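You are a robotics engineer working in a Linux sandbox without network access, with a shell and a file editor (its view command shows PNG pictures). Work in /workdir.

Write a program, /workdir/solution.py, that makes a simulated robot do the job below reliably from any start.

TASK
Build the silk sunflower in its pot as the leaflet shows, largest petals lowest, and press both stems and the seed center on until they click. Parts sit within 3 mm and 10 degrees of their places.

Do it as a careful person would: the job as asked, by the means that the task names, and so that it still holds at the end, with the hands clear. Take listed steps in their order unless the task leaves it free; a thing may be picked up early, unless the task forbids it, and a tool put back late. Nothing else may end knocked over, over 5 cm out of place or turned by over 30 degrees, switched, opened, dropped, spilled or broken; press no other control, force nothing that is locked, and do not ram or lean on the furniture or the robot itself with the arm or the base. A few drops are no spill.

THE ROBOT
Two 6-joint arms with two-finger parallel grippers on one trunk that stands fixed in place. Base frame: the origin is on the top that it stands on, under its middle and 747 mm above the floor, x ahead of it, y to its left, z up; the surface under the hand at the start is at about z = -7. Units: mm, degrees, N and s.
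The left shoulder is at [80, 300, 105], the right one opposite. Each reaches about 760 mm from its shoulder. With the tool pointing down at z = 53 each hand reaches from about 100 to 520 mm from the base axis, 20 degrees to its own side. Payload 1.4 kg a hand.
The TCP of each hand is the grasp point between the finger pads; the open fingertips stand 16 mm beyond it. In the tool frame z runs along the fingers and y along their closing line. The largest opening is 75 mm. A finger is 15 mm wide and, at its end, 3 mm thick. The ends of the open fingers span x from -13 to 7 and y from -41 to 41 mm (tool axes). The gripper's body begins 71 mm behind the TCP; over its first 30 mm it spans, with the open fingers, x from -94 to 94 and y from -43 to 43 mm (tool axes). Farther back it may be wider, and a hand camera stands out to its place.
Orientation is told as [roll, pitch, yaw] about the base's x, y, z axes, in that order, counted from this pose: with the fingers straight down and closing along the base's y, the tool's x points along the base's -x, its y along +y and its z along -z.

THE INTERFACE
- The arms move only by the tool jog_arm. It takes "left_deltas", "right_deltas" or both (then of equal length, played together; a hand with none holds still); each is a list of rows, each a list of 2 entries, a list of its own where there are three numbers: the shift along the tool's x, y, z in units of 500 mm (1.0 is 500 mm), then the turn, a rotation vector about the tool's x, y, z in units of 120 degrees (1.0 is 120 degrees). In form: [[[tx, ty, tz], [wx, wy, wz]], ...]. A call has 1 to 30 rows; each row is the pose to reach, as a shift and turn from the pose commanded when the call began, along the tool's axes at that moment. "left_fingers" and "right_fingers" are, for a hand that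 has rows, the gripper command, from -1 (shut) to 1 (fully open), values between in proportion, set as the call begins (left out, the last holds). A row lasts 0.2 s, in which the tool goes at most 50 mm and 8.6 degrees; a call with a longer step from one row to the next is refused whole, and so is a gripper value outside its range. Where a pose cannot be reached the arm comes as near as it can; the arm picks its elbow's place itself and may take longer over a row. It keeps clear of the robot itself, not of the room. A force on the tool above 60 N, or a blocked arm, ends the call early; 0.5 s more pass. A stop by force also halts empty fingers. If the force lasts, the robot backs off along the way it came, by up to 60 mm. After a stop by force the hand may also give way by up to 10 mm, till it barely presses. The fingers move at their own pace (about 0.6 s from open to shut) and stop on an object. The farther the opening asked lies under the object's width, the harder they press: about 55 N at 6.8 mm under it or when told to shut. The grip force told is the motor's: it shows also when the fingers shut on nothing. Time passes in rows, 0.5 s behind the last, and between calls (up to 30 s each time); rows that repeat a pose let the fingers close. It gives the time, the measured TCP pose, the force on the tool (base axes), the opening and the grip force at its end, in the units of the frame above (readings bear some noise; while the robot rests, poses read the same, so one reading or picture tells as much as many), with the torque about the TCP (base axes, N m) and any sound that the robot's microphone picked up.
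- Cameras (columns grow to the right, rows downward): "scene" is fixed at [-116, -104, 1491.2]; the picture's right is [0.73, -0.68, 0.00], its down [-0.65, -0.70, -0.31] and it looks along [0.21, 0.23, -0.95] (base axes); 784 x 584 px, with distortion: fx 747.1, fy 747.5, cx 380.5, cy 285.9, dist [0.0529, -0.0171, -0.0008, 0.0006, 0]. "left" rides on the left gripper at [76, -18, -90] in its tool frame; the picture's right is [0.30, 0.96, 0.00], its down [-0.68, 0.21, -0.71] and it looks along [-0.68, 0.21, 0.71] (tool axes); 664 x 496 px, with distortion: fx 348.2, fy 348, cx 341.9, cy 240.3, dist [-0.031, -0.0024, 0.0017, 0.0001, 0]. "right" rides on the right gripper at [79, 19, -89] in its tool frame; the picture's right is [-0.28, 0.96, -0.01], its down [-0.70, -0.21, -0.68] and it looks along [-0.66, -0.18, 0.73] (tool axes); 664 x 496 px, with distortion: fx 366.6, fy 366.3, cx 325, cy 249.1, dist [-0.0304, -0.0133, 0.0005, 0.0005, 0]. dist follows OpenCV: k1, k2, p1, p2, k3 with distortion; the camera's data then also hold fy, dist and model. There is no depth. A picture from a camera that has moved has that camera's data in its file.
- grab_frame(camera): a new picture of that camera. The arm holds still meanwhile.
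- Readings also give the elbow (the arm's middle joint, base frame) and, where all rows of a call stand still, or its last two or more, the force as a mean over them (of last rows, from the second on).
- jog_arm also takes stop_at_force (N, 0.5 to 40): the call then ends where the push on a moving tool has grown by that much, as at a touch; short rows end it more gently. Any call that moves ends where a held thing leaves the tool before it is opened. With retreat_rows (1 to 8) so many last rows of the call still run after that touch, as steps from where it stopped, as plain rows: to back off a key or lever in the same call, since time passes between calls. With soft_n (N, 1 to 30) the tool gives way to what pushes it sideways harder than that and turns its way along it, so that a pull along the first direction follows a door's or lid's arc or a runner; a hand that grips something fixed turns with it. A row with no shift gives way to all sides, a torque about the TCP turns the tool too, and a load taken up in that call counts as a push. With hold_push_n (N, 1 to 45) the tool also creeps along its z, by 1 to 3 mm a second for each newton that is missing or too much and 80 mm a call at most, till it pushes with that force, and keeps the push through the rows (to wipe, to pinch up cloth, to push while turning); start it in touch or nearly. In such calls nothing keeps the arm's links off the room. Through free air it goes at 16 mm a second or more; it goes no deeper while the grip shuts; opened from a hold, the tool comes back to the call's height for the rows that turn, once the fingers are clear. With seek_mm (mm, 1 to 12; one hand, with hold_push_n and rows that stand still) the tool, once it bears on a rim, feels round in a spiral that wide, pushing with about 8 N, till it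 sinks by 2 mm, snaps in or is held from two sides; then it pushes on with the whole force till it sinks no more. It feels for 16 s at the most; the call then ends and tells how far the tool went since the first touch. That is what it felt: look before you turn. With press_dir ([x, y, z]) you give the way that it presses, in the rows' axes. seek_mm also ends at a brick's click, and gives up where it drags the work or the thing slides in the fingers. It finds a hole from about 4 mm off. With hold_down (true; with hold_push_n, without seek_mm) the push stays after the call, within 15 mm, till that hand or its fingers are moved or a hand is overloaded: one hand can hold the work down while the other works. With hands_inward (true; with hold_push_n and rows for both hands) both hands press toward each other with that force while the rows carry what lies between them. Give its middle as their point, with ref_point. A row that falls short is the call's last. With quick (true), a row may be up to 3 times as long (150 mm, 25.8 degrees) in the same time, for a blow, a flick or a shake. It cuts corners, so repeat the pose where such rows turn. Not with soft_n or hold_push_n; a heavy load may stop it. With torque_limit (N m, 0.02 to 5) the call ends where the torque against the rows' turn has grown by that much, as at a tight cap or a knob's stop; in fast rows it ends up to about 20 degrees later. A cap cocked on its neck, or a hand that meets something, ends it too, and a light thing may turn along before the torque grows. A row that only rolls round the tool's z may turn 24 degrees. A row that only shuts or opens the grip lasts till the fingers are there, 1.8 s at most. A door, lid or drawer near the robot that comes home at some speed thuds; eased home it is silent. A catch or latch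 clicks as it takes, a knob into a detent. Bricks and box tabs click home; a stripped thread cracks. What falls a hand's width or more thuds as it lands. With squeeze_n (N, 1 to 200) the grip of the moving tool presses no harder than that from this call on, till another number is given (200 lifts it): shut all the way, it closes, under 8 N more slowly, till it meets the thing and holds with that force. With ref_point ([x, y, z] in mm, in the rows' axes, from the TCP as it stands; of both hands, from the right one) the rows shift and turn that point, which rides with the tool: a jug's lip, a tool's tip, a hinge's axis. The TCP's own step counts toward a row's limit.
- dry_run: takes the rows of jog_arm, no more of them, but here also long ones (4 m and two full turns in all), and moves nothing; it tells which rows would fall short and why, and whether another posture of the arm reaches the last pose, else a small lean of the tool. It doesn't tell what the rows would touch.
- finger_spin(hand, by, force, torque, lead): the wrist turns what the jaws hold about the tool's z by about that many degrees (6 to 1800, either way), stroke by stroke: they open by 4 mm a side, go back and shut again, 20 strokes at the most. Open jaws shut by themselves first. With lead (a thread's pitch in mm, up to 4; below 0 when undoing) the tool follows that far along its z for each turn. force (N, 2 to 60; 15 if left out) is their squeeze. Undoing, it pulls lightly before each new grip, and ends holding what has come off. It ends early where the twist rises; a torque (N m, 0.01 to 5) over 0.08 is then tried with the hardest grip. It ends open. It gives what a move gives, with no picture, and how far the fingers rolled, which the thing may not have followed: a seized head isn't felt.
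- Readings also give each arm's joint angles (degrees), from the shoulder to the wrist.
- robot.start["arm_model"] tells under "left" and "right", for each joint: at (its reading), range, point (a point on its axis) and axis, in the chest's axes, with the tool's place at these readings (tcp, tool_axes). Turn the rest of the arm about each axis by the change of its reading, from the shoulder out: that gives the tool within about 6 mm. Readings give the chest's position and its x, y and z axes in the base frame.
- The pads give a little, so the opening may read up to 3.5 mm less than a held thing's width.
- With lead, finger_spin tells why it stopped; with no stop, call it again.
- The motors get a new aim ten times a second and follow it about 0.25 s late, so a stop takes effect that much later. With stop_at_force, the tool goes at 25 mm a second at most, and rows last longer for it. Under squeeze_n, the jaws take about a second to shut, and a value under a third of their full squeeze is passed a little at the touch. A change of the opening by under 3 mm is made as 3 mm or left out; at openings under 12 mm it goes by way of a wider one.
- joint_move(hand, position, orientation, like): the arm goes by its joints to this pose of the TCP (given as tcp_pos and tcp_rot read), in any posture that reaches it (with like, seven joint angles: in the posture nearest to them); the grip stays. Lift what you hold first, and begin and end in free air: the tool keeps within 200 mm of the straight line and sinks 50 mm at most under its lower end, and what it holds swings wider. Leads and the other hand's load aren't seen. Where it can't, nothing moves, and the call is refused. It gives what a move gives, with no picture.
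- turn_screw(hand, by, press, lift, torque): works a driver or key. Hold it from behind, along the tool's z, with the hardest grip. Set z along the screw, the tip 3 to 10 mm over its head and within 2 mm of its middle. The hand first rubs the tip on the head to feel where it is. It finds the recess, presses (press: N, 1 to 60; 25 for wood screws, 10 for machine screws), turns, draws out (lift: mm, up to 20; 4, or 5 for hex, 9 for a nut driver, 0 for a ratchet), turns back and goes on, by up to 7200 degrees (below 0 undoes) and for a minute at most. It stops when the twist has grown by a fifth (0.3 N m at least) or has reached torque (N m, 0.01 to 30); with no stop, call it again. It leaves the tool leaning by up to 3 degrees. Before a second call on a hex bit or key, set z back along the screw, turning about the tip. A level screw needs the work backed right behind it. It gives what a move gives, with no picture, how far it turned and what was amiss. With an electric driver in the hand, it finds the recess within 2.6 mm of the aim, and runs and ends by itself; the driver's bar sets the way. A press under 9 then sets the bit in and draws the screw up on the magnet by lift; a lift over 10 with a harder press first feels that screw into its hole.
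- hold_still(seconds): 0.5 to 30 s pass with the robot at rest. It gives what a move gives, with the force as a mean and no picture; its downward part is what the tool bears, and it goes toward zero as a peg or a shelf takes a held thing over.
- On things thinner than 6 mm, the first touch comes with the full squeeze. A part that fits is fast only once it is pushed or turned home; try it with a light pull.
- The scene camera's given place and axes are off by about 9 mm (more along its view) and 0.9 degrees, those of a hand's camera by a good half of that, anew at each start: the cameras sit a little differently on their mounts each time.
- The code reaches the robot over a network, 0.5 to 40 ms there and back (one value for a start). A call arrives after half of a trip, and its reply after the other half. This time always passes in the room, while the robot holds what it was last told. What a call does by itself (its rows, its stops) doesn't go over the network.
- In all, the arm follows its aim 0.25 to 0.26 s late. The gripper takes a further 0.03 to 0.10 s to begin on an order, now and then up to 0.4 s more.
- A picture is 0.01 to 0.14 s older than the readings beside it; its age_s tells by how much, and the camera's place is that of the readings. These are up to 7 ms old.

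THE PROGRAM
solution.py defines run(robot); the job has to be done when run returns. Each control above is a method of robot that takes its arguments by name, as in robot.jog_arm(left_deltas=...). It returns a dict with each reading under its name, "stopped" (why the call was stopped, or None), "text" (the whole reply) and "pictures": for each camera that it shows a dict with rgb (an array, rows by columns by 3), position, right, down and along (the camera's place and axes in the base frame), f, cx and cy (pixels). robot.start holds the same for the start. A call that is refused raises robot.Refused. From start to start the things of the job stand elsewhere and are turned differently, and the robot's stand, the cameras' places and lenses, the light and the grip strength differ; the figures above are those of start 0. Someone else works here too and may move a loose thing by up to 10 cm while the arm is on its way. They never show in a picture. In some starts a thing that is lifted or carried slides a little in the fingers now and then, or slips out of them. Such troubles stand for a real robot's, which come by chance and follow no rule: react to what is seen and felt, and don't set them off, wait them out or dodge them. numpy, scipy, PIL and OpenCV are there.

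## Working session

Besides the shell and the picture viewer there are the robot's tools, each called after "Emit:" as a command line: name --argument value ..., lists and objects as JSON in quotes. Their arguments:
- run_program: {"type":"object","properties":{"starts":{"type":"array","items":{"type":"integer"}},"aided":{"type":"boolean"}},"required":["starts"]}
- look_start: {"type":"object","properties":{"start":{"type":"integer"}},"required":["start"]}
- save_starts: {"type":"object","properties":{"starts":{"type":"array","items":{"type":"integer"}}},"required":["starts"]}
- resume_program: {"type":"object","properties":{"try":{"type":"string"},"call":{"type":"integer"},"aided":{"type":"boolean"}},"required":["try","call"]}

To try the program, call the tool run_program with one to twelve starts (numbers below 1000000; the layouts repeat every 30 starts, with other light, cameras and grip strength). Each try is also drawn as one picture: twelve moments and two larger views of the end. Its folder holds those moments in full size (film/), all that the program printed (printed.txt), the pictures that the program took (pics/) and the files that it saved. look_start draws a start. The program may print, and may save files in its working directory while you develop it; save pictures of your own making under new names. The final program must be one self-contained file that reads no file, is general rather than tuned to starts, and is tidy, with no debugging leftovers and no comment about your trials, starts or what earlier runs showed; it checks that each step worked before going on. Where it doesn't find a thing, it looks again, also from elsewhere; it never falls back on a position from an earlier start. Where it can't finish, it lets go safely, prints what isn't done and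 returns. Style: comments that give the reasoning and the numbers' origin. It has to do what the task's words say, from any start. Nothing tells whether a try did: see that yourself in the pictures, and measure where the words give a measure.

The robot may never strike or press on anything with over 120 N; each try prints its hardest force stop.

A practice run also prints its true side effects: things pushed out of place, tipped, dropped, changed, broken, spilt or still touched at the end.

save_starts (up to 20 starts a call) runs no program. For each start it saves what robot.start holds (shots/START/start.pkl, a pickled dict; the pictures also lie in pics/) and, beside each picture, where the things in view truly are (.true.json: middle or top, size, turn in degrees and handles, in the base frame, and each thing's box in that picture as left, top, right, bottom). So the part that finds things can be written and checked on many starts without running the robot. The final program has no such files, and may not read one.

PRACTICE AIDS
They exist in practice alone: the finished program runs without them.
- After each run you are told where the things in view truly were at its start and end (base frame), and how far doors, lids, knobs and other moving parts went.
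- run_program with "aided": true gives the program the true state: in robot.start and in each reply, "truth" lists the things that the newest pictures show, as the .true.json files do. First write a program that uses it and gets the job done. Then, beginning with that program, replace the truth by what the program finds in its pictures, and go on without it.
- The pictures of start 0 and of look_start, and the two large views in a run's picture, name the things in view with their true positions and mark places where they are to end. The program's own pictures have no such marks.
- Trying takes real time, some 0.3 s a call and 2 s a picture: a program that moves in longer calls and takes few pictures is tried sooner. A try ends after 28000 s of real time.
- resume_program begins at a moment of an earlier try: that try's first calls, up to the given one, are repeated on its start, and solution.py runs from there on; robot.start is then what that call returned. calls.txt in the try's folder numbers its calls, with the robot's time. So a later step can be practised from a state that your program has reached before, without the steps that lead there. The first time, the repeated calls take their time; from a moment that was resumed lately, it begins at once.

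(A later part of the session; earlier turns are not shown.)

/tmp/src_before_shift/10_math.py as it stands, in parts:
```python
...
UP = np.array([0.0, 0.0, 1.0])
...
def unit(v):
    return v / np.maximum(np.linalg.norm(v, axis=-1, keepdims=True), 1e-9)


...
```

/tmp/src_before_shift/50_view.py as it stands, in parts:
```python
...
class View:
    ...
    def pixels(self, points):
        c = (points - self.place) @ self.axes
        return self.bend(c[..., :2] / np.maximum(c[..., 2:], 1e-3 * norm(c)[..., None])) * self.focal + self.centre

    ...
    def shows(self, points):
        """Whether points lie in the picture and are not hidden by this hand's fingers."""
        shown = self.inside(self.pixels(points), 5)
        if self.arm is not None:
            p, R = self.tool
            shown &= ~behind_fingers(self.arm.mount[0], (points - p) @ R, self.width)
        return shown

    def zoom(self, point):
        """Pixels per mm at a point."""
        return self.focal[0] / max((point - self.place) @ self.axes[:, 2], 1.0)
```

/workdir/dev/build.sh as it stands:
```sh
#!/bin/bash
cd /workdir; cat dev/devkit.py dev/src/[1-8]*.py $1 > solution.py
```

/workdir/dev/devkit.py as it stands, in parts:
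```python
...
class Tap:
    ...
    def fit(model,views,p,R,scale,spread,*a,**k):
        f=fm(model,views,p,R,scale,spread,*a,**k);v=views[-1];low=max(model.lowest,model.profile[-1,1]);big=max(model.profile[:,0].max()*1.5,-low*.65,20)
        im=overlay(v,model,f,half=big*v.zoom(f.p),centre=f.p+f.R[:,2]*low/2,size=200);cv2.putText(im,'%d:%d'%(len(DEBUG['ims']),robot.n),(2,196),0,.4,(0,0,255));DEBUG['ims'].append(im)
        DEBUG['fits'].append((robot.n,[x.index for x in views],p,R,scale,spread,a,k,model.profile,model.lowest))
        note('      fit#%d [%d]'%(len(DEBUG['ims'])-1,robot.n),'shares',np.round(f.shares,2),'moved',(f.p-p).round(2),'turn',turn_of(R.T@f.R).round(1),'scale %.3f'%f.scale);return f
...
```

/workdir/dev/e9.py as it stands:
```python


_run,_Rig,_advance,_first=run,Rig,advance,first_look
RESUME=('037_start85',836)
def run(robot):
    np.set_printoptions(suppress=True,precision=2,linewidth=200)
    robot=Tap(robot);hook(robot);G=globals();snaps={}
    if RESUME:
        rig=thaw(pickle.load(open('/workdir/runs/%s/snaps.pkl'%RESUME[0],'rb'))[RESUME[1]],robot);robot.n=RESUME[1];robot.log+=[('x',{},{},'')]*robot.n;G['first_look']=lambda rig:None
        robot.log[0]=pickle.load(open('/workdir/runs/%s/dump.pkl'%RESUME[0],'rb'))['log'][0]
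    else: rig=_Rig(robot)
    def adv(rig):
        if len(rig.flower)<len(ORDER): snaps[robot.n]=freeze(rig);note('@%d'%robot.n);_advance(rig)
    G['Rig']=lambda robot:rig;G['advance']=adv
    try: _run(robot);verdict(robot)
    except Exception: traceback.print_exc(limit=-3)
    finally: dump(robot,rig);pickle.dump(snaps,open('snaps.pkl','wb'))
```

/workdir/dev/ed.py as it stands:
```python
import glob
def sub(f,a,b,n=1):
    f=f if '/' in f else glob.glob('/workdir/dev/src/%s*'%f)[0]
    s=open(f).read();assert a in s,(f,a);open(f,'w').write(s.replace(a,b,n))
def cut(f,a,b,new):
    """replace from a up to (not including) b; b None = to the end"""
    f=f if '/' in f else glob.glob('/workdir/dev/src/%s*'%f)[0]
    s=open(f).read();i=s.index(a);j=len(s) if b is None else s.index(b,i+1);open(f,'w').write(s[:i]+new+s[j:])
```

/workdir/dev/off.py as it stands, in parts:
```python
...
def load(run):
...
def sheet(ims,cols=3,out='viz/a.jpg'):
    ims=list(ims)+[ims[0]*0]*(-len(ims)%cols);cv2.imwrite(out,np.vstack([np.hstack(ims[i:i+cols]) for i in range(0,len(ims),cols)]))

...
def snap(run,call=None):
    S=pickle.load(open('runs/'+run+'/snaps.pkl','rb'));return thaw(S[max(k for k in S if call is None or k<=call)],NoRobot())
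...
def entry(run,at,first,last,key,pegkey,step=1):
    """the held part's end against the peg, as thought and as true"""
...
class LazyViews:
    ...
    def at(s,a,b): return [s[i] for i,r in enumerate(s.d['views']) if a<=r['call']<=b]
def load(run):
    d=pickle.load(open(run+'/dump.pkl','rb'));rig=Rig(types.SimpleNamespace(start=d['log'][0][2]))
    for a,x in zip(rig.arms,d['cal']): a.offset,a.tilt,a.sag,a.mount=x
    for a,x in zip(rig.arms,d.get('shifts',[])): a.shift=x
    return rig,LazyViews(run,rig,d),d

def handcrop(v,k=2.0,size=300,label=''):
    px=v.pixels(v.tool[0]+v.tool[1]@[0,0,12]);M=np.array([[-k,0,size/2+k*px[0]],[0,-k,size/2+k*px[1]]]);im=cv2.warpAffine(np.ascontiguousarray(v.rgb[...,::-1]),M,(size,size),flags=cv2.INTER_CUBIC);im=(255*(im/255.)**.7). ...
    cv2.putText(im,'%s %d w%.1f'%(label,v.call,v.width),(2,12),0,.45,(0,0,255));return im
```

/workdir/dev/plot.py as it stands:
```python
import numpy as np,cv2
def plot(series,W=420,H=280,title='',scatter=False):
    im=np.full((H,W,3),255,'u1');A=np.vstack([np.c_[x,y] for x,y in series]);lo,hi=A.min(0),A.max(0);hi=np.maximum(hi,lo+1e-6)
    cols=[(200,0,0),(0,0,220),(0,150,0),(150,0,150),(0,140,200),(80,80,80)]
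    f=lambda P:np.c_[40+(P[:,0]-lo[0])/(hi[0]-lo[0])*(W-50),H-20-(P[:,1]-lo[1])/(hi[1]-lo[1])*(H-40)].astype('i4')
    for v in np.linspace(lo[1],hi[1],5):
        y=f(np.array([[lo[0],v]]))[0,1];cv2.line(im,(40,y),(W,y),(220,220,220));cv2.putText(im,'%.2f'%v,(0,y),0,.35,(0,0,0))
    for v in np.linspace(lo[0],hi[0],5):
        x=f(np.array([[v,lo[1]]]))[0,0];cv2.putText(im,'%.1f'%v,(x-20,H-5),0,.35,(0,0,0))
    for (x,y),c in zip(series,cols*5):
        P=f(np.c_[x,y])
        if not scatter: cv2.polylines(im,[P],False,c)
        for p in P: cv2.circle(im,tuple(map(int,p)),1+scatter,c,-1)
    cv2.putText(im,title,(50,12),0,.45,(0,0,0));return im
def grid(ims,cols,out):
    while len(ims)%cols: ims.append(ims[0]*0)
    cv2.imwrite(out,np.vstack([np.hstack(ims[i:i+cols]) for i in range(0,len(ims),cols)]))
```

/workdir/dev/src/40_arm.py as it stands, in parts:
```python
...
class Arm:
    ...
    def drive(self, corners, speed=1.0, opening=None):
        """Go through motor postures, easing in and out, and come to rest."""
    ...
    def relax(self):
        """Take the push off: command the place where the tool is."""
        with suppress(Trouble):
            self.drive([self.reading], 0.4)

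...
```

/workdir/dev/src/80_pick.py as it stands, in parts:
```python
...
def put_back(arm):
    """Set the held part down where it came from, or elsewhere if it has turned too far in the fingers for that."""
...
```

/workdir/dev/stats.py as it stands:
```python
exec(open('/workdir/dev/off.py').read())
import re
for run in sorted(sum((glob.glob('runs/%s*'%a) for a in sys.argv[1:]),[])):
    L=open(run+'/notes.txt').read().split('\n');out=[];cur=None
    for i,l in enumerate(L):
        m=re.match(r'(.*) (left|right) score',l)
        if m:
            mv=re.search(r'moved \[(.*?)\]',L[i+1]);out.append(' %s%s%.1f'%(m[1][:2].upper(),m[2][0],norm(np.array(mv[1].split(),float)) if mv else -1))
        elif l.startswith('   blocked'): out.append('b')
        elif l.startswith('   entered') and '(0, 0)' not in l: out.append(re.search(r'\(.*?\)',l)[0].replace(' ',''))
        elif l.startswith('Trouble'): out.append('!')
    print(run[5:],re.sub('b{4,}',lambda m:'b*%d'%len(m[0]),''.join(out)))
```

View /workdir/runs/038_start85/film.png

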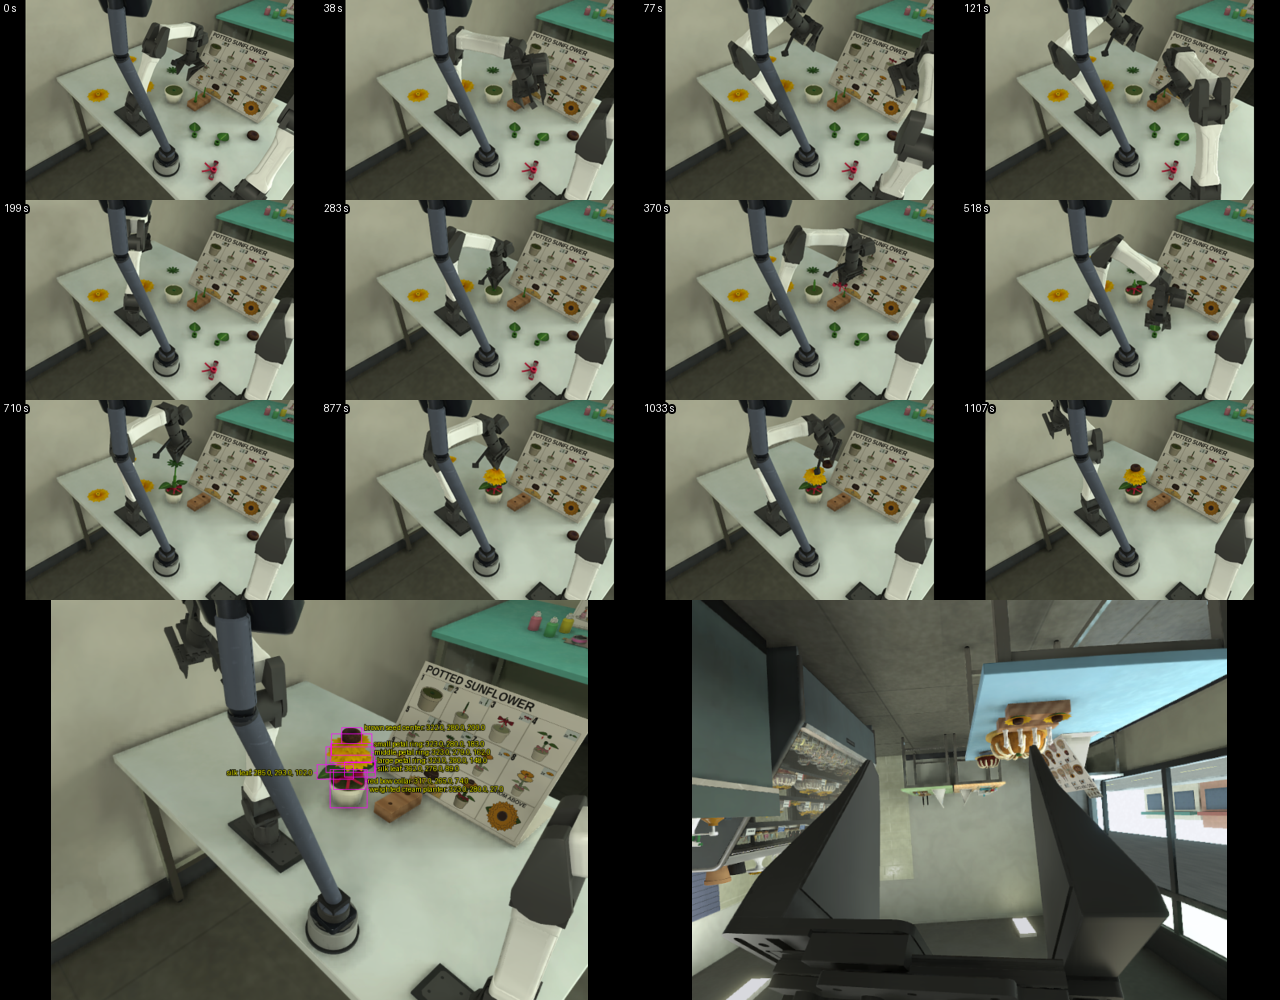

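```bash
cd /workdir && cat > /tmp/e.py <<'EOF'
from ed import *
sub('40','''        """Take the push off: command the place where the tool is."""
        with suppress(Trouble):
            self.drive([self.reading], 0.4)''','''        """Take the push off, all but a trace: a pull of 1 N can open a push fit."""
        with suppress(Trouble):
            self.drive([self.reading + np.clip(0.3 * self.lag, -0.4, 0.4)], 0.4)''')
sub('/workdir/dev/e9.py',"RESUME=('037_start85',836)",'RESUME=None')
EOF
PYTHONPATH=dev python3 /tmp/e.py; grep -v "spot v" runs/037_start39/notes.txt | sed -n '/^bow /,/The leaf is on/p' | cut -c1-120 | awk '!/fit#/ || NR<30' | head -75
```

```text
bow right score 3.2 lean 50 yaw 40
      fit#57 [211] shares [0.77] moved [-0.23  0.32  0.18] turn [ 0.1 -0.  -0. ] scale 0.993
      fit#58 [211] shares [0.77] moved [-0.98  0.    0.71] turn [ 0.1 -0.  -0. ] scale 0.993
      fit#59 [224] shares [0.62] moved [ 2.49 -3.96  0.99] turn [0.1 0.  0. ] scale 0.993
      fit#60 [224] shares [0.68] moved [ 1.11 -1.75  0.81] turn [ 5.8  1.7 -0. ] scale 0.994
      fit#61 [224] shares [0.67] moved [ 1.08 -1.71  0.79] turn [ 5.7  1.7 -0. ] scale 0.994
      fit#62 [224] shares [0.92] moved [-0.52  0.6  -0.81] turn [-0.3  1.2  0. ] scale 0.993
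      fit#63 [224] shares [0.28] moved [-1.    1.36 -2.29] turn [ 2.1 -0.9  0. ] scale 0.993
      fit#64 [224] shares [0.74] moved [-0.98  1.04 -0.74] turn [5.3 5.6 0. ] scale 0.992
      fit#65 [224] shares [0.33] moved [-3.55  5.94 -2.37] turn [ 4.1 -4.2  0. ] scale 0.992
The bow has slid in the fingers.
@224
      fit#66 [226] shares [0.99 0.92 0.98] moved [ 0.04  0.11 -0.23] turn [-0.  -0.1  0. ] scale 0.993
      fit#67 [228] shares [0.61] moved [ 0.08 -0.15  0.03] turn [0.1 0.  0. ] scale 0.993
      fit#68 [228] shares [0.67] moved [ 0.09 -0.13  0.1 ] turn [ 2.   0.1 -0. ] scale 0.993
   blocked (0, 0) [0.8 0.6 1.6] 262
      fit#69 [267] shares [0.58] moved [-0.01  0.01  0.02] turn [0.1 0.  0. ] scale 0.993
      fit#70 [267] shares [0.68] moved [ 0.05 -0.04  0.09] turn [ 2.2  0.1 -0. ] scale 0.993
   blocked (-1.5, 0) [-0.7 -0.   1.3] 295
      fit#71 [299] shares [0.58] moved [ 0.08 -0.14  0.  ] turn [0.1 0.  0. ] scale 0.993
      fit#72 [299] shares [0.69] moved [ 0.18 -0.28  0.09] turn [ 2.3  0.2 -0. ] scale 0.992
   blocked (1.5, 0) [2.4 3.5 1.4] 312
      fit#73 [314] shares [0.58] moved [ 0.14 -0.25 -0.  ] turn [0.1 0.  0. ] scale 0.993
      fit#74 [314] shares [0.69] moved [ 0.24 -0.39  0.08] turn [ 2.2  0.1 -0. ] scale 0.992
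   blocked (0, 1.5) [-0.4  3.5  1.3] 326
      fit#75 [329] shares [0.62] moved [-0.14  0.25 -0.  ] turn [ 0.1 -0.   0. ] scale 0.993
      fit#76 [329] shares [0.66] moved [ 0.26 -0.43  0.08] turn [ 2.  0. -0.] scale 0.993
   entered (0, -1.5) [ 1.8 -2.3 -5.1] 355
   blocked (0, 0) [ 0.8  1.4 -0.5] 383
   blocked (-1.5, 0) [ 0.2 -1.7 -2.6] 413
   blocked (1.5, 0) [1.5 0.8 1.9] 427
   blocked (0, 1.5) [-0.8  1.   1.8] 445
   blocked (0, -1.5) [ 1.7 -0.9 -1.5] 488
The bow has slid in the fingers.
Trouble: the bow does not go on 496
@497
   blocked (0, 0) [1.3 1.9 1.4] 516
   blocked (-1.5, 0) [-0.6  1.   1.6] 549
   blocked (1.5, 0) [3.5 1.8 0.3] 572
   blocked (0, 1.5) [-0.4  3.1  1.4] 596
   entered (0, -1.5) [ 2.3 -1.9 -5.5] 613
   blocked (0, 0) [ 1.1  1.2 -1.9] 637
   entered (-1.5, 0) [-0.4 -1.4 -5.8] 659
   down [ 2.4  3.3 28. ] [-0.3  0.4  8. ] clicks 0 675
@679
bow: 0.3 mm high, 1 degrees askew, leans 1 683
The bow is on.
@683
leaf left score 5.4 lean 30 yaw 21
@710
   entered (0, 0) [ 0.5  0.5 -5. ] 728
   entered (0, 0) [ 0.5 -0.6 -5.2] 739
   down [ 1.2 -0.3  0.3] [ 1.5 -1.8  6.9] clicks 0 759
@763
leaf: 1.2 mm high, 3 degrees askew, leans 7 767
The leaf is on.
```

```bash
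cd /workdir && cat > /tmp/a.py <<'EOF'
exec(open('/workdir/dev/off.py').read())
run='runs/037_start39';rig,V,d=load(run)
R=snap('037_start39',224)
for t in R.flower+[R.arms[1].source]: print(t.kind.name,t.p.round(),round(t.facing))
entry('037_start39',224,230,356,'bow','lower',6)
v=V.at(228,228)[0];print(v.reading.round(),v.steady)
for v in V.at(195,226): print(v.call,v.arm and v.arm.name,v.arm and v.reading.round(),v.steady)
ims=[handcrop(v,1.6,330) for v in V.at(224,267) if v.arm][:4];cv2.imwrite('viz/a.jpg',np.hstack(ims))
EOF
python3 /tmp/a.py
```

```text
pot [315. 206.  65.] 0
lower stem [315. 205. 131.] 0
bow [ 403. -140.   13.] -160
234 [ 2.3 -0.1 -0.8] lag [ 0.4  0.2 -1.1] F [1 2 1] true [-9 19 56] tilt 1 peg [299 207]
240 [ 2.8  1.1 -0.1] lag [ 0.   0.  -0.5] F [ 0 -1 -1] true [-9 20 56] tilt 1 peg [299 207]
246 [ 2.8  1.2 -0.5] lag [-0.8  0.8 -0.6] F [0 2 1] true [-9 20 56] tilt 1 peg [299 207]
252 [ 3.7  1.2 -1.9] lag [-0.7  1.2 -0.1] F [0 4 3] true [-9 20 55] tilt 1 peg [299 207]
258 [ 3.8  1.  -1.7] lag [-0.3  1.5  0.8] F [3 7 5] true [-8 20 56] tilt 2 peg [299 207]
264 [ 3.  -1.   4.3] lag [ 0.6 -0.5  0.1] F [-2 -7 -3] true [-9 18 62] tilt 1 peg [299 207]
270 [ 3.  -0.7  0.1] lag [ 0.3  0.1 -0.6] F [ 0 -1 -1] true [-9 18 57] tilt 0 peg [299 207]
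276 [1.3 0.2 0.2] lag [-0.2  0.6 -0.6] F [1 1 1] true [-10  19  57] tilt 1 peg [299 207]
282 [ 1.4  0.3 -1.6] lag [-0.6  0.5 -0.2] F [3 8 4] true [-10  19  55] tilt 1 peg [299 207]
288 [ 2.2  0.8 -1.9] lag [-0.5  1.2  0.5] F [1 5 3] true [-10  20  56] tilt 2 peg [299 207]
294 [ 2.3  0.4 -2.1] lag [-0.3  1.8  1.4] F [1 5 4] true [-10  20  56] tilt 4 peg [299 207]
300 [3.2 2.6 0.9] lag [ 0.5 -0.7  0.4] F [-3 -8 -4] true [-9 22 58] tilt 1 peg [299 207]
306 [ 3.9  1.  -1.8] lag [-0.3  0.7 -0.7] F [0 2 1] true [-8 20 55] tilt 1 peg [299 207]
312 [ 5.3  4.  -2. ] lag [-0.5  2.  -0.1] F [0 5 5] true [-7 23 56] tilt 2 peg [299 207]
318 [3.1 1.5 1.2] lag [ 0.3 -0.   0. ] F [-1 -4 -2] true [-8 20 59] tilt 1 peg [299 207]
324 [ 1.4  1.9 -1.9] lag [ 0.2  1.2 -1.3] F [2 5 4] true [-10  21  55] tilt 1 peg [299 207]
330 [1.4 2.  1.4] lag [ 0.   0.4 -0.4] F [2 3 1] true [-10  21  58] tilt 1 peg [299 207]
336 [ 3.3  0.2 -1.8] lag [-1.1  0.9 -0.4] F [0 4 1] true [-9 20 55] tilt 1 peg [299 207]
342 [ 4.9 -2.3  2.4] lag [-0.6 -0.2 -0.1] F [-1 -3 -2] true [-7 17 59] tilt 1 peg [299 207]
348 [ 3.2 -1.   1.1] lag [-0.3  0.8 -1.4] F [ 0 -2  1] true [-8 18 58] tilt 1 peg [299 207]
354 [ 4.6 -1.6 -7.8] lag [-0.3  0.6 -1. ] F [2 5 2] true [-6 17 49] tilt 0 peg [299 207]
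[ 69.  34.  61.  41. 110.  19.] True
196 left [ 22.  -7. 111.  58.  97.  14.] True
198 left [49. 44. 65. 45. 87. -8.] True
201 right [23. 21. 76. 80. 79. 87.] True
203 right [ 60.  44.  47.  52.  73. -20.] True
205 right [ 65.  45.  46.  52. 100.  12.] True
207 right [28. 23. 96. 43. 92.  3.] True
209 right [ 22.  29.  85.  61.  62. -72.] True
211 right [ 20.  -3. 136.   3.  73. -14.] True
224 right [ 20.  -3. 138.   0.  74. -14.] True
226 right [ 50.  31.  77.  27.  70. -18.] True
```

View /workdir/viz/a.jpg

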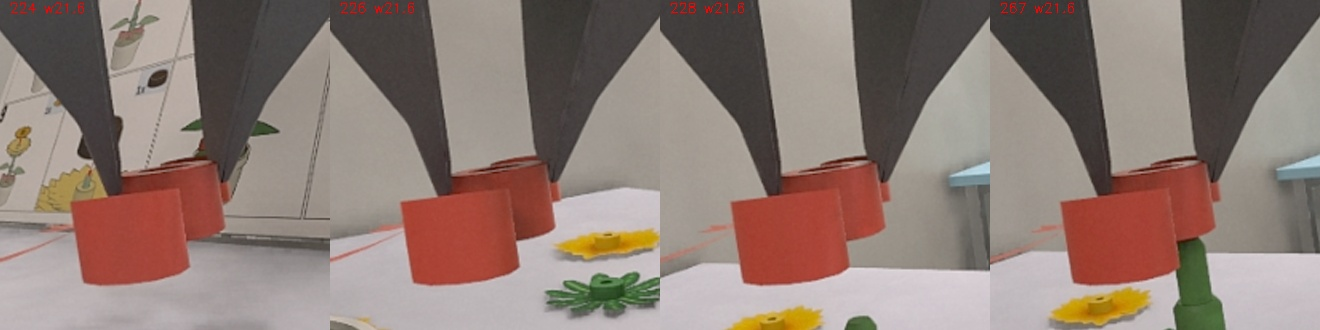

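```bash
cd /workdir && dev/build.sh dev/e9.py && cat > /tmp/a.py <<'EOF'
exec(open('/workdir/dev/off.py').read())
R=snap('037_start64',639);a=R.arms[0];t=time.time()
pd=put_down
def put_down(arm,place): print('place',place.p.round(),place is arm.source,time.time()-t);pd(arm,place)
try: put_back(a)
except Stop as e: print('stop',e)
print(R.clicks,R.clicks_owed)
EOF
python3 /tmp/a.py; df -h . | tail -1; du -sh runs
```

```text
place [417. 231.  12.] False 1.5798540115356445
stop jog_arm
2 0
/dev/vda        252G   12G   70G  15% /
11G	runs
```

Emit:
run_program --starts '[64,67,39,61,66,69,71,74,75,76]' --aided true

```text
start 64: the program ran to its end; ended at 1270 s after 927 calls; force stops 0; side effects: none; picture: runs/039_start64/film.png
truly, at the start (base frame, mm): weighted cream planter middle [179.0, -5.0, 33.0], turned 67.0 degrees; red bow collar middle [306.0, -353.0, 7.0], turned -126.0 degrees; silk leaf middle [154.0, -192.0, 7.0], turned 83.0 degrees; silk leaf middle [426.0, -231.0, 7.0], turned -51.0 degrees; green calyx middle [571.0, 232.0, 3.0], turned 56.0 degrees; large petal ring middle [249.0, 163.0, 4.0], turned -58.0 degrees; middle petal ring middle [452.0, 570.0, 5.0], turned -114.0 degrees; small petal ring middle [514.0, 353.0, 4.0], turned -95.0 degrees; long lower stem middle [388.0, -105.0, 54.0], turned -93.0 degrees; thick upper stem middle [440.0, -61.0, 51.0], turned -24.0 degrees; brown seed center middle [471.0, -322.0, 9.0], turned 29.0 degrees; stem block middle [414.0, -83.0, 17.0], turned -49.0 degrees; leaflet middle [630.0, -145.0, 133.0], turned -82.0 degrees
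truly, at the end (base frame, mm): weighted cream planter middle [178.0, -13.0, 33.0], turned 68.0 degrees; red bow collar middle [169.0, -26.0, 82.0], turned -38.0 degrees; silk leaf middle [215.0, -31.0, 97.0], turned -26.0 degrees; large petal ring middle [179.0, -13.0, 158.0], turned -26.0 degrees; middle petal ring middle [179.0, -14.0, 172.0], turned 141.0 degrees; small petal ring middle [178.0, -13.0, 193.0], turned -172.0 degrees; thick upper stem middle [178.0, -13.0, 168.0], turned 21.0 degrees
   [919] ["right hand out of reach, approached as far as the arm can: row 1 (row 1: the arm can't take that pose from this posture; short by 0.0 mm and 3.0 degrees)"]
The sunflower is built; all three clicks were heard.
TRUE BOW 48/16/0 LEA 62/41/0/12 LAR 121/1/0 MID 135/1/1 SMA 155/0/0 UPP 131/0/0 SEE 173/0/0 cpu 96 mem 327

start 67: the program ran to its end; ended at 1079 s after 855 calls; force stops 0; side effects: none; picture: runs/039_start67/film.png
truly, at the start (base frame, mm): weighted cream planter middle [295.0, 157.0, 25.0], turned 7.0 degrees; red bow collar middle [311.0, -42.0, 0.0], turned -26.0 degrees; silk leaf middle [387.0, -287.0, 0.0], turned -113.0 degrees; silk leaf middle [206.0, -142.0, 0.0], turned 119.0 degrees; green calyx middle [525.0, 299.0, -3.0], turned -134.0 degrees; large petal ring middle [352.0, 378.0, -2.0], turned -104.0 degrees; middle petal ring middle [98.0, 501.0, -1.0], turned -117.0 degrees; small petal ring middle [656.0, 259.0, -2.0], turned 141.0 degrees; long lower stem middle [290.0, 45.0, 45.0], turned -19.0 degrees; thick upper stem middle [349.0, 72.0, 42.0], turned 158.0 degrees; brown seed center middle [124.0, 113.0, 3.0], turned -154.0 degrees; stem block middle [320.0, 59.0, 10.0], turned -66.0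 degrees; leaflet middle [619.0, -39.0, 119.0], turned -99.0 degrees
truly, at the end (base frame, mm): weighted cream planter middle [304.0, 155.0, 25.0], turned 7.0 degrees; red bow collar middle [298.0, 141.0, 71.0], turned -21.0 degrees; silk leaf middle [342.0, 147.0, 85.0], turned -12.0 degrees; silk leaf middle [268.0, 170.0, 99.0], turned 158.0 degrees; large petal ring middle [304.0, 155.0, 143.0], turned -156.0 degrees; middle petal ring middle [304.0, 156.0, 157.0], turned 99.0 degrees; small petal ring middle [304.0, 155.0, 176.0], turned 117.0 degrees; brown seed center middle [304.0, 155.0, 192.0], turned -148.0 degrees; stem block middle [319.0, 61.0, 10.0], turned -66.0 degrees
The sunflower is built; all three clicks were heard.
TRUE BOW 47/15/0 LEA 62/39/0/9 LEA 76/39/4/179 CAL 125/0/0 LAR 122/0/0 MID 136/1/0 SMA 156/0/0 LOW 54/0/0 SEE 172/0/0 cpu 93 mem 319

start 39: the program ran to its end; ended at 1241 s after 1030 calls; force stops 0; side effects: none; picture: runs/039_start39/film.png
truly, at the start (base frame, mm): weighted cream planter middle [299.0, 207.0, 32.0], turned -121.0 degrees; red bow collar middle [395.0, -63.0, 6.0], turned -160.0 degrees; silk leaf middle [125.0, -22.0, 6.0], turned -169.0 degrees; silk leaf middle [308.0, -298.0, 6.0], turned 163.0 degrees; green calyx middle [528.0, 368.0, 2.0], turned -80.0 degrees; large petal ring middle [318.0, 416.0, 4.0], turned -106.0 degrees; middle petal ring middle [134.0, 502.0, 5.0], turned 49.0 degrees; small petal ring middle [608.0, 485.0, 3.0], turned -107.0 degrees; long lower stem middle [350.0, 47.0, 51.0], turned 179.0 degrees; thick upper stem middle [416.0, 41.0, 49.0], turned 95.0 degrees; brown seed center middle [155.0, 122.0, 8.0], turned 137.0 degrees; stem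 block middle [383.0, 44.0, 15.0], turned -94.0 degrees; leaflet middle [589.0, -70.0, 125.0], turned -107.0 degrees
truly, at the end (base frame, mm): weighted cream planter middle [298.0, 210.0, 32.0], turned -121.0 degrees; red bow collar middle [295.0, 225.0, 78.0], turned -171.0 degrees; silk leaf middle [262.0, 195.0, 93.0], turned -159.0 degrees; silk leaf middle [338.0, 215.0, 106.0], turned 7.0 degrees; large petal ring middle [298.0, 210.0, 153.0], turned -149.0 degrees; middle petal ring middle [298.0, 210.0, 167.0], turned -77.0 degrees; small petal ring middle [298.0, 210.0, 185.0], turned -150.0 degrees; brown seed center middle [298.0, 210.0, 203.0], turned 146.0 degrees; stem block middle [384.0, 45.0, 15.0], turned -95.0 degrees
Setting the leaf down elsewhere, for a better grip.
The small petal ring has slid in the fingers.
Trouble: the small petal ring does not go on 863
The sunflower is built; all three clicks were heard.
TRUE BOW 46/15/0 LEA 61/39/0/12 LEA 74/40/4/178 LAR 121/0/0 MID 135/0/1 SMA 153/0/0 SEE 171/0/0 cpu 92 mem 318

start 61: the program ran to its end; ended at 1173 s after 889 calls; force stops 0; side effects: none; picture: runs/039_start61/film.png
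truly, at the start (base frame, mm): weighted cream planter middle [143.0, -56.0, 25.0], turned -31.0 degrees; red bow collar middle [328.0, 44.0, -1.0], turned -39.0 degrees; silk leaf middle [335.0, -237.0, -1.0], turned 169.0 degrees; silk leaf middle [286.0, -465.0, -1.0], turned -6.0 degrees; green calyx middle [466.0, 204.0, -5.0], turned -40.0 degrees; large petal ring middle [261.0, 241.0, -3.0], turned -120.0 degrees; middle petal ring middle [508.0, 479.0, -3.0], turned 178.0 degrees; small petal ring middle [279.0, 490.0, -4.0], turned -23.0 degrees; long lower stem middle [301.0, -128.0, 46.0], turned 67.0 degrees; thick upper stem middle [365.0, -156.0, 44.0], turned 63.0 degrees; brown seed center middle [392.0, -302.0, 1.0], turned -74.0 degrees; stem block middle [333.0, -142.0, 9.0], turned -113.0 degrees; leaflet middle [586.0, -197.0, 121.0], turned -96.0 degrees
truly, at the end (base frame, mm): weighted cream planter middle [145.0, -62.0, 26.0], turned -31.0 degrees; red bow collar middle [133.0, -49.0, 75.0], turned -140.0 degrees; silk leaf middle [119.0, -94.0, 90.0], turned -129.0 degrees; silk leaf middle [177.0, -35.0, 104.0], turned 40.0 degrees; large petal ring middle [140.0, -63.0, 152.0], turned -120.0 degrees; middle petal ring middle [145.0, -62.0, 167.0], turned 77.0 degrees; small petal ring middle [145.0, -62.0, 187.0], turned -145.0 degrees; thick upper stem middle [145.0, -62.0, 163.0], turned 104.0 degrees; brown seed center middle [145.0, -62.0, 206.0], turned -5.0 degrees
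The sunflower is built; all three clicks were heard.
TRUE BOW 47/18/0 LEA 61/41/0/11 LEA 74/42/4/-180 LAR 120/5/0 MID 134/0/1 SMA 153/0/0 UPP 130/0/0 SEE 171/0/0 cpu 97 mem 319

start 66: the program ran to its end; ended at 1265 s after 924 calls; force stops 0; side effects: none; picture: runs/039_start66/film.png
truly, at the start (base frame, mm): weighted cream planter middle [168.0, 143.0, 27.0], turned 92.0 degrees; red bow collar middle [289.0, -201.0, 0.0], turned -174.0 degrees; silk leaf middle [107.0, -138.0, 0.0], turned 144.0 degrees; silk leaf middle [240.0, -71.0, 0.0], turned 69.0 degrees; green calyx middle [460.0, 501.0, -4.0], turned 136.0 degrees; large petal ring middle [200.0, 326.0, -3.0], turned -82.0 degrees; middle petal ring middle [121.0, 596.0, -2.0], turned -93.0 degrees; small petal ring middle [-29.0, 161.0, -3.0], turned -105.0 degrees; long lower stem middle [184.0, 33.0, 47.0], turned -57.0 degrees; thick upper stem middle [251.0, 54.0, 45.0], turned -76.0 degrees; brown seed center middle [234.0, -295.0, 2.0], turned 156.0 degrees; leaflet middle [498.0, -18.0, 118.0], turned -98.0 degrees; stem block middle [218.0, 44.0, 10.0], turned -73.0 degrees
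truly, at the end (base frame, mm): weighted cream planter middle [170.0, 144.0, 27.0], turned 91.0 degrees; silk leaf middle [163.0, 186.0, 105.0], turned 99.0 degrees; large petal ring middle [170.0, 141.0, 153.0], turned -68.0 degrees; middle petal ring middle [171.0, 144.0, 168.0], turned 130.0 degrees; small petal ring middle [170.0, 144.0, 188.0], turned -106.0 degrees; thick upper stem middle [170.0, 144.0, 164.0], turned -95.0 degrees; brown seed center middle [170.0, 144.0, 207.0], turned -73.0 degrees
The leaf is turned by 11 degrees.
The sunflower is built; all three clicks were heard.
TRUE LEA 74/43/4/99 LAR 120/3/0 MID 134/1/1 SMA 153/0/0 UPP 130/0/0 SEE 171/0/0 cpu 108 mem 322

start 69: the program ran to its end; ended at 1217 s after 1013 calls; force stops 0; side effects: none; picture: runs/039_start69/film.png
truly, at the start (base frame, mm): weighted cream planter middle [299.0, 207.0, 32.0], turned -121.0 degrees; red bow collar middle [395.0, -63.0, 6.0], turned -160.0 degrees; silk leaf middle [125.0, -22.0, 6.0], turned -169.0 degrees; silk leaf middle [308.0, -298.0, 6.0], turned 163.0 degrees; green calyx middle [528.0, 368.0, 2.0], turned -80.0 degrees; large petal ring middle [318.0, 416.0, 4.0], turned -106.0 degrees; middle petal ring middle [134.0, 502.0, 5.0], turned 49.0 degrees; small petal ring middle [608.0, 485.0, 3.0], turned -107.0 degrees; long lower stem middle [350.0, 47.0, 51.0], turned 179.0 degrees; thick upper stem middle [416.0, 41.0, 49.0], turned 95.0 degrees; brown seed center middle [155.0, 122.0, 8.0], turned 137.0 degrees; stem block middle [383.0, 44.0, 15.0], turned -94.0 degrees; leaflet middle [589.0, -70.0, 125.0], turned -107.0 degrees
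truly, at the end (base frame, mm): weighted cream planter middle [317.0, 212.0, 32.0], turned -121.0 degrees; silk leaf middle [355.0, 224.0, 106.0], turned 19.0 degrees; silk leaf middle [283.0, 191.0, 93.0], turned -150.0 degrees; large petal ring middle [318.0, 212.0, 153.0], turned -148.0 degrees; middle petal ring middle [318.0, 211.0, 167.0], turned -62.0 degrees; small petal ring middle [317.0, 212.0, 186.0], turned -149.0 degrees; brown seed center middle [317.0, 212.0, 203.0], turned 147.0 degrees; stem block middle [384.0, 44.0, 15.0], turned -95.0 degrees
The leaf has slid in the fingers.
The leaf has slid in the fingers.
Trouble: the calyx is not where it was 603
The sunflower is built; all three clicks were heard.
TRUE BOW 46/16/0 LEA 74/40/4/-180 LEA 61/40/0/11 CAL 123/1/0 LAR 121/1/1 MID 135/1/1 SMA 154/0/0 LOW 52/0/0 SEE 171/0/0 cpu 96 mem 344

start 71: the program ran to its end; ended at 1223 s after 929 calls; force stops 0; side effects: none; picture: runs/039_start71/film.png
truly, at the start (base frame, mm): weighted cream planter middle [298.0, -79.0, 24.0], turned -81.0 degrees; red bow collar middle [231.0, -526.0, -1.0], turned -173.0 degrees; silk leaf middle [220.0, -367.0, -1.0], turned -132.0 degrees; green calyx middle [535.0, 148.0, -5.0], turned 86.0 degrees; large petal ring middle [334.0, 74.0, -3.0], turned -112.0 degrees; middle petal ring middle [373.0, 256.0, -3.0], turned 144.0 degrees; small petal ring middle [132.0, 92.0, -4.0], turned -104.0 degrees; long lower stem middle [325.0, -255.0, 43.0], turned -131.0 degrees; thick upper stem middle [380.0, -220.0, 41.0], turned -9.0 degrees; brown seed center middle [379.0, -475.0, 1.0], turned 108.0 degrees; stem block middle [352.0, -237.0, 8.0], turned -57.0 degrees; leaflet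 middle [555.0, -238.0, 120.0], turned -95.0 degrees
truly, at the end (base frame, mm): weighted cream planter middle [300.0, -83.0, 24.0], turned -81.0 degrees; red bow collar middle [295.0, -97.0, 69.0], turned -21.0 degrees; silk leaf middle [263.0, -69.0, 97.0], turned 160.0 degrees; silk leaf middle [339.0, -89.0, 84.0], turned -10.0 degrees; large petal ring middle [301.0, -83.0, 141.0], turned -118.0 degrees; middle petal ring middle [300.0, -82.0, 156.0], turned 92.0 degrees; small petal ring middle [300.0, -82.0, 174.0], turned -143.0 degrees; thick upper stem middle [300.0, -83.0, 151.0], turned 17.0 degrees; brown seed center middle [300.0, -83.0, 191.0], turned 177.0 degrees
The sunflower is built; all three clicks were heard.
TRUE BOW 46/15/0 LEA 75/40/4/-179 LEA 62/39/0/11 LAR 121/1/0 MID 136/1/1 SMA 155/1/0 UPP 131/0/0 SEE 172/0/0 cpu 107 mem 289

start 74: the program ran to its end; ended at 1139 s after 880 calls; force stops 0; side effects: none; picture: runs/039_start74/film.png
truly, at the start (base frame, mm): weighted cream planter middle [264.0, 260.0, 29.0], turned -133.0 degrees; red bow collar middle [219.0, -198.0, 2.0], turned -118.0 degrees; silk leaf middle [169.0, -16.0, 2.0], turned 73.0 degrees; silk leaf middle [377.0, 19.0, 2.0], turned 14.0 degrees; green calyx middle [571.0, 564.0, -1.0], turned 137.0 degrees; large petal ring middle [367.0, 440.0, 0.0], turned -98.0 degrees; middle petal ring middle [111.0, 465.0, 1.0], turned 98.0 degrees; small petal ring middle [306.0, 816.0, 0.0], turned 19.0 degrees; long lower stem middle [365.0, 128.0, 49.0], turned -169.0 degrees; thick upper stem middle [433.0, 132.0, 46.0], turned -166.0 degrees; brown seed center middle [220.0, 112.0, 5.0], turned -156.0 degrees; stem block middle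 [399.0, 130.0, 12.0], turned -86.0 degrees; leaflet middle [592.0, 75.0, 126.0], turned -95.0 degrees
truly, at the end (base frame, mm): weighted cream planter middle [264.0, 260.0, 29.0], turned -132.0 degrees; red bow collar middle [250.0, 253.0, 76.0], turned -64.0 degrees; silk leaf middle [243.0, 295.0, 105.0], turned 122.0 degrees; silk leaf middle [291.0, 229.0, 92.0], turned -50.0 degrees; large petal ring middle [265.0, 260.0, 153.0], turned -111.0 degrees; middle petal ring middle [265.0, 260.0, 166.0], turned 109.0 degrees; small petal ring middle [264.0, 260.0, 187.0], turned -50.0 degrees; brown seed center middle [265.0, 260.0, 205.0], turned -97.0 degrees
The middle petal ring sits 8 mm too high.
The sunflower is built; all three clicks were heard.
TRUE BOW 46/16/0 LEA 75/41/4/-174 LEA 62/41/0/14 LAR 122/1/1 MID 134/1/2 SMA 155/0/2 SEE 173/1/2 cpu 85 mem 275

start 75: the program ran to its end; ended at 1292 s after 937 calls; force stops 0; side effects: none; picture: runs/039_start75/film.png
truly, at the start (base frame, mm): weighted cream planter middle [153.0, 45.0, 34.0], turned 133.0 degrees; red bow collar middle [301.0, -315.0, 8.0], turned -128.0 degrees; silk leaf middle [94.0, -103.0, 8.0], turned -66.0 degrees; silk leaf middle [320.0, 143.0, 8.0], turned -169.0 degrees; green calyx middle [491.0, 322.0, 4.0], turned 36.0 degrees; large petal ring middle [244.0, 302.0, 5.0], turned -130.0 degrees; middle petal ring middle [124.0, 511.0, 6.0], turned -122.0 degrees; small petal ring middle [385.0, 668.0, 5.0], turned 8.0 degrees; long lower stem middle [369.0, 59.0, 54.0], turned -91.0 degrees; thick upper stem middle [438.0, 62.0, 52.0], turned -16.0 degrees; brown seed center middle [284.0, -51.0, 10.0], turned 27.0 degrees; stem block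 middle [404.0, 60.0, 17.0], turned -87.0 degrees; leaflet middle [589.0, -61.0, 125.0], turned -98.0 degrees
truly, at the end (base frame, mm): weighted cream planter middle [155.0, 41.0, 34.0], turned 133.0 degrees; silk leaf middle [174.0, 5.0, 111.0], turned -63.0 degrees; silk leaf middle [131.0, 73.0, 97.0], turned 127.0 degrees; large petal ring middle [155.0, 42.0, 158.0], turned 106.0 degrees; middle petal ring middle [156.0, 42.0, 173.0], turned 74.0 degrees; small petal ring middle [155.0, 42.0, 192.0], turned -113.0 degrees; thick upper stem middle [155.0, 41.0, 168.0], turned -57.0 degrees; brown seed center middle [155.0, 41.0, 210.0], turned 36.0 degrees
The bow is turned by 46 degrees.
The bow is turned by 46 degrees.
Trouble: the leaf is not where it was 410
The calyx has slid in the fingers.
The sunflower is built; all three clicks were heard.
TRUE BOW 47/17/0 LEA 75/41/3/178 LEA 62/40/0/8 LAR 122/1/0 MID 136/1/0 SMA 155/1/0 LOW 53/0/0 UPP 131/0/0 SEE 173/0/0 cpu 96 mem 324

start 76: the program ran to its end; ended at 1213 s after 889 calls; force stops 0; side effects: none; picture: runs/039_start76/film.png
truly, at the start (base frame, mm): weighted cream planter middle [270.0, 147.0, 30.0], turned -62.0 degrees; red bow collar middle [359.0, -265.0, 4.0], turned -167.0 degrees; silk leaf middle [361.0, -109.0, 4.0], turned -152.0 degrees; silk leaf middle [163.0, -207.0, 4.0], turned 171.0 degrees; green calyx middle [499.0, 571.0, 0.0], turned -109.0 degrees; large petal ring middle [207.0, 296.0, 2.0], turned -97.0 degrees; middle petal ring middle [114.0, 457.0, 2.0], turned 25.0 degrees; small petal ring middle [375.0, 688.0, 1.0], turned -84.0 degrees; long lower stem middle [185.0, -22.0, 50.0], turned -29.0 degrees; thick upper stem middle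 [251.0, -7.0, 47.0], turned 97.0 degrees; brown seed center middle [388.0, 8.0, 6.0], turned -90.0 degrees; leaflet middle [599.0, 4.0, 134.0], turned -88.0 degrees; stem block middle [218.0, -14.0, 13.0], turned -77.0 degrees
truly, at the end (base frame, mm): weighted cream planter middle [279.0, 141.0, 30.0], turned -62.0 degrees; red bow collar middle [268.0, 128.0, 77.0], turned -41.0 degrees; silk leaf middle [313.0, 121.0, 92.0], turned -30.0 degrees; silk leaf middle [248.0, 167.0, 105.0], turned 139.0 degrees; large petal ring middle [280.0, 142.0, 151.0], turned -66.0 degrees; middle petal ring middle [280.0, 142.0, 166.0], turned 14.0 degrees; small petal ring middle [279.0, 141.0, 185.0], turned 155.0 degrees; brown seed center middle [279.0, 141.0, 202.0], turned -110.0 degrees
Trouble: the left arm has no grip on the middle petal ring 660
The sunflower is built; all three clicks were heard.
TRUE BOW 47/17/0 LEA 62/39/0/11 LEA 75/40/4/-180 LAR 121/1/0 MID 136/1/0 SMA 155/0/0 UPP 131/0/0 SEE 172/0/0 cpu 98 mem 333
```

```bash
cd /workdir && tar czf bak/src_$(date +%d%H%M).tgz dev && cat > /tmp/a.py <<'EOF'
exec(open('/workdir/dev/off.py').read())
ims=[]
for r in ('039_start61','039_start66','039_start74'):
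    rig,V,d=load('runs/'+r);R=snap(r);pot=R.flower[0].p;n=len(V)
    c=[V[i] for i in range(n-22,n)];c=[v for v in c if v.arm and v.shows(pot+np.array([[0,0,60],[0,0,130]])).all()]
    c=sorted(c,key=lambda v:unit(v.place-pot-90*UP)[2])[:1]+[V[n-1]]
    for v in c:
        px=v.pixels(pot+80*UP);k=330/200/v.zoom(pot+80*UP);s=-k if v.arm else k
        ims.append(cv2.warpAffine(np.ascontiguousarray(v.rgb[...,::-1]),np.array([[s,0,165-s*px[0]],[0,s,165-s*px[1]]]),(330,330),flags=cv2.INTER_CUBIC))
sheet(ims[::2]+ims[1::2])
EOF
python3 /tmp/a.py; python3 dev/stats.py 039 | tail -40
```

```text
039_start39  LOl0.6 BOl1.0 LEl1.7 LEr0.4 LEl0.4 UPl0.5 CAl0.2 LAl0.2 MIl1.0 SMl3.4b!b(-1.5,0) SEl0.5
039_start61  LOr0.2 BOr0.5 LEr0.3 LEr0.3 UPr0.3 CAl0.7 LAr0.9 MIl0.3 SMl1.0 SEr0.5
039_start64  LOr0.5 BOr0.2 LEr0.7 LEl0.3 UPr0.3 CAl0.8 LAr1.0 MIl0.5 SMl0.7 SEr0.3
039_start66  LOr0.3 BOr0.6 LEl0.7 LEl0.6 UPr1.2 CAl0.7 LAl1.2 MIl0.2 SMl0.8 SEr0.2
039_start67  LOl0.4 BOl0.6 LEr0.5 LEl1.0 UPl0.3 CAl0.8 LAl0.3 MIl0.6 SMl2.9b(-1.5,0) SEl0.8
039_start69  LOl0.5 BOl0.3 LEr0.5 LEl0.9 UPl0.3 CAl1.7! CAl0.6 LAl0.3 MIl0.4 SMl0.9b(-1.5,0) SEl0.8
039_start71  LOr0.4 BOr1.2 LEl0.5 LEr0.4 UPr0.4 CAl0.7 LAr0.3 MIl0.3 SMr0.6 SEr0.8
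039_start74  LOl0.4 BOl0.6 LEl0.3 LEl0.3 UPl0.5 CAl0.6 LAl0.6 MIl1.0 SMl0.7 SEl0.2
039_start75  LOl0.8 BOr0.9 LEl0.1 LEr0.1! UPl0.2 CAl0.5 LAl0.9 MIl0.3 SMl0.8 SEr0.2
039_start76  LOl0.5 BOr0.4 LEr1.0 LEl0.5 UPl0.3 CAl0.0 LAl0.4! MIl1.1 SMl0.5 SEl0.5
```

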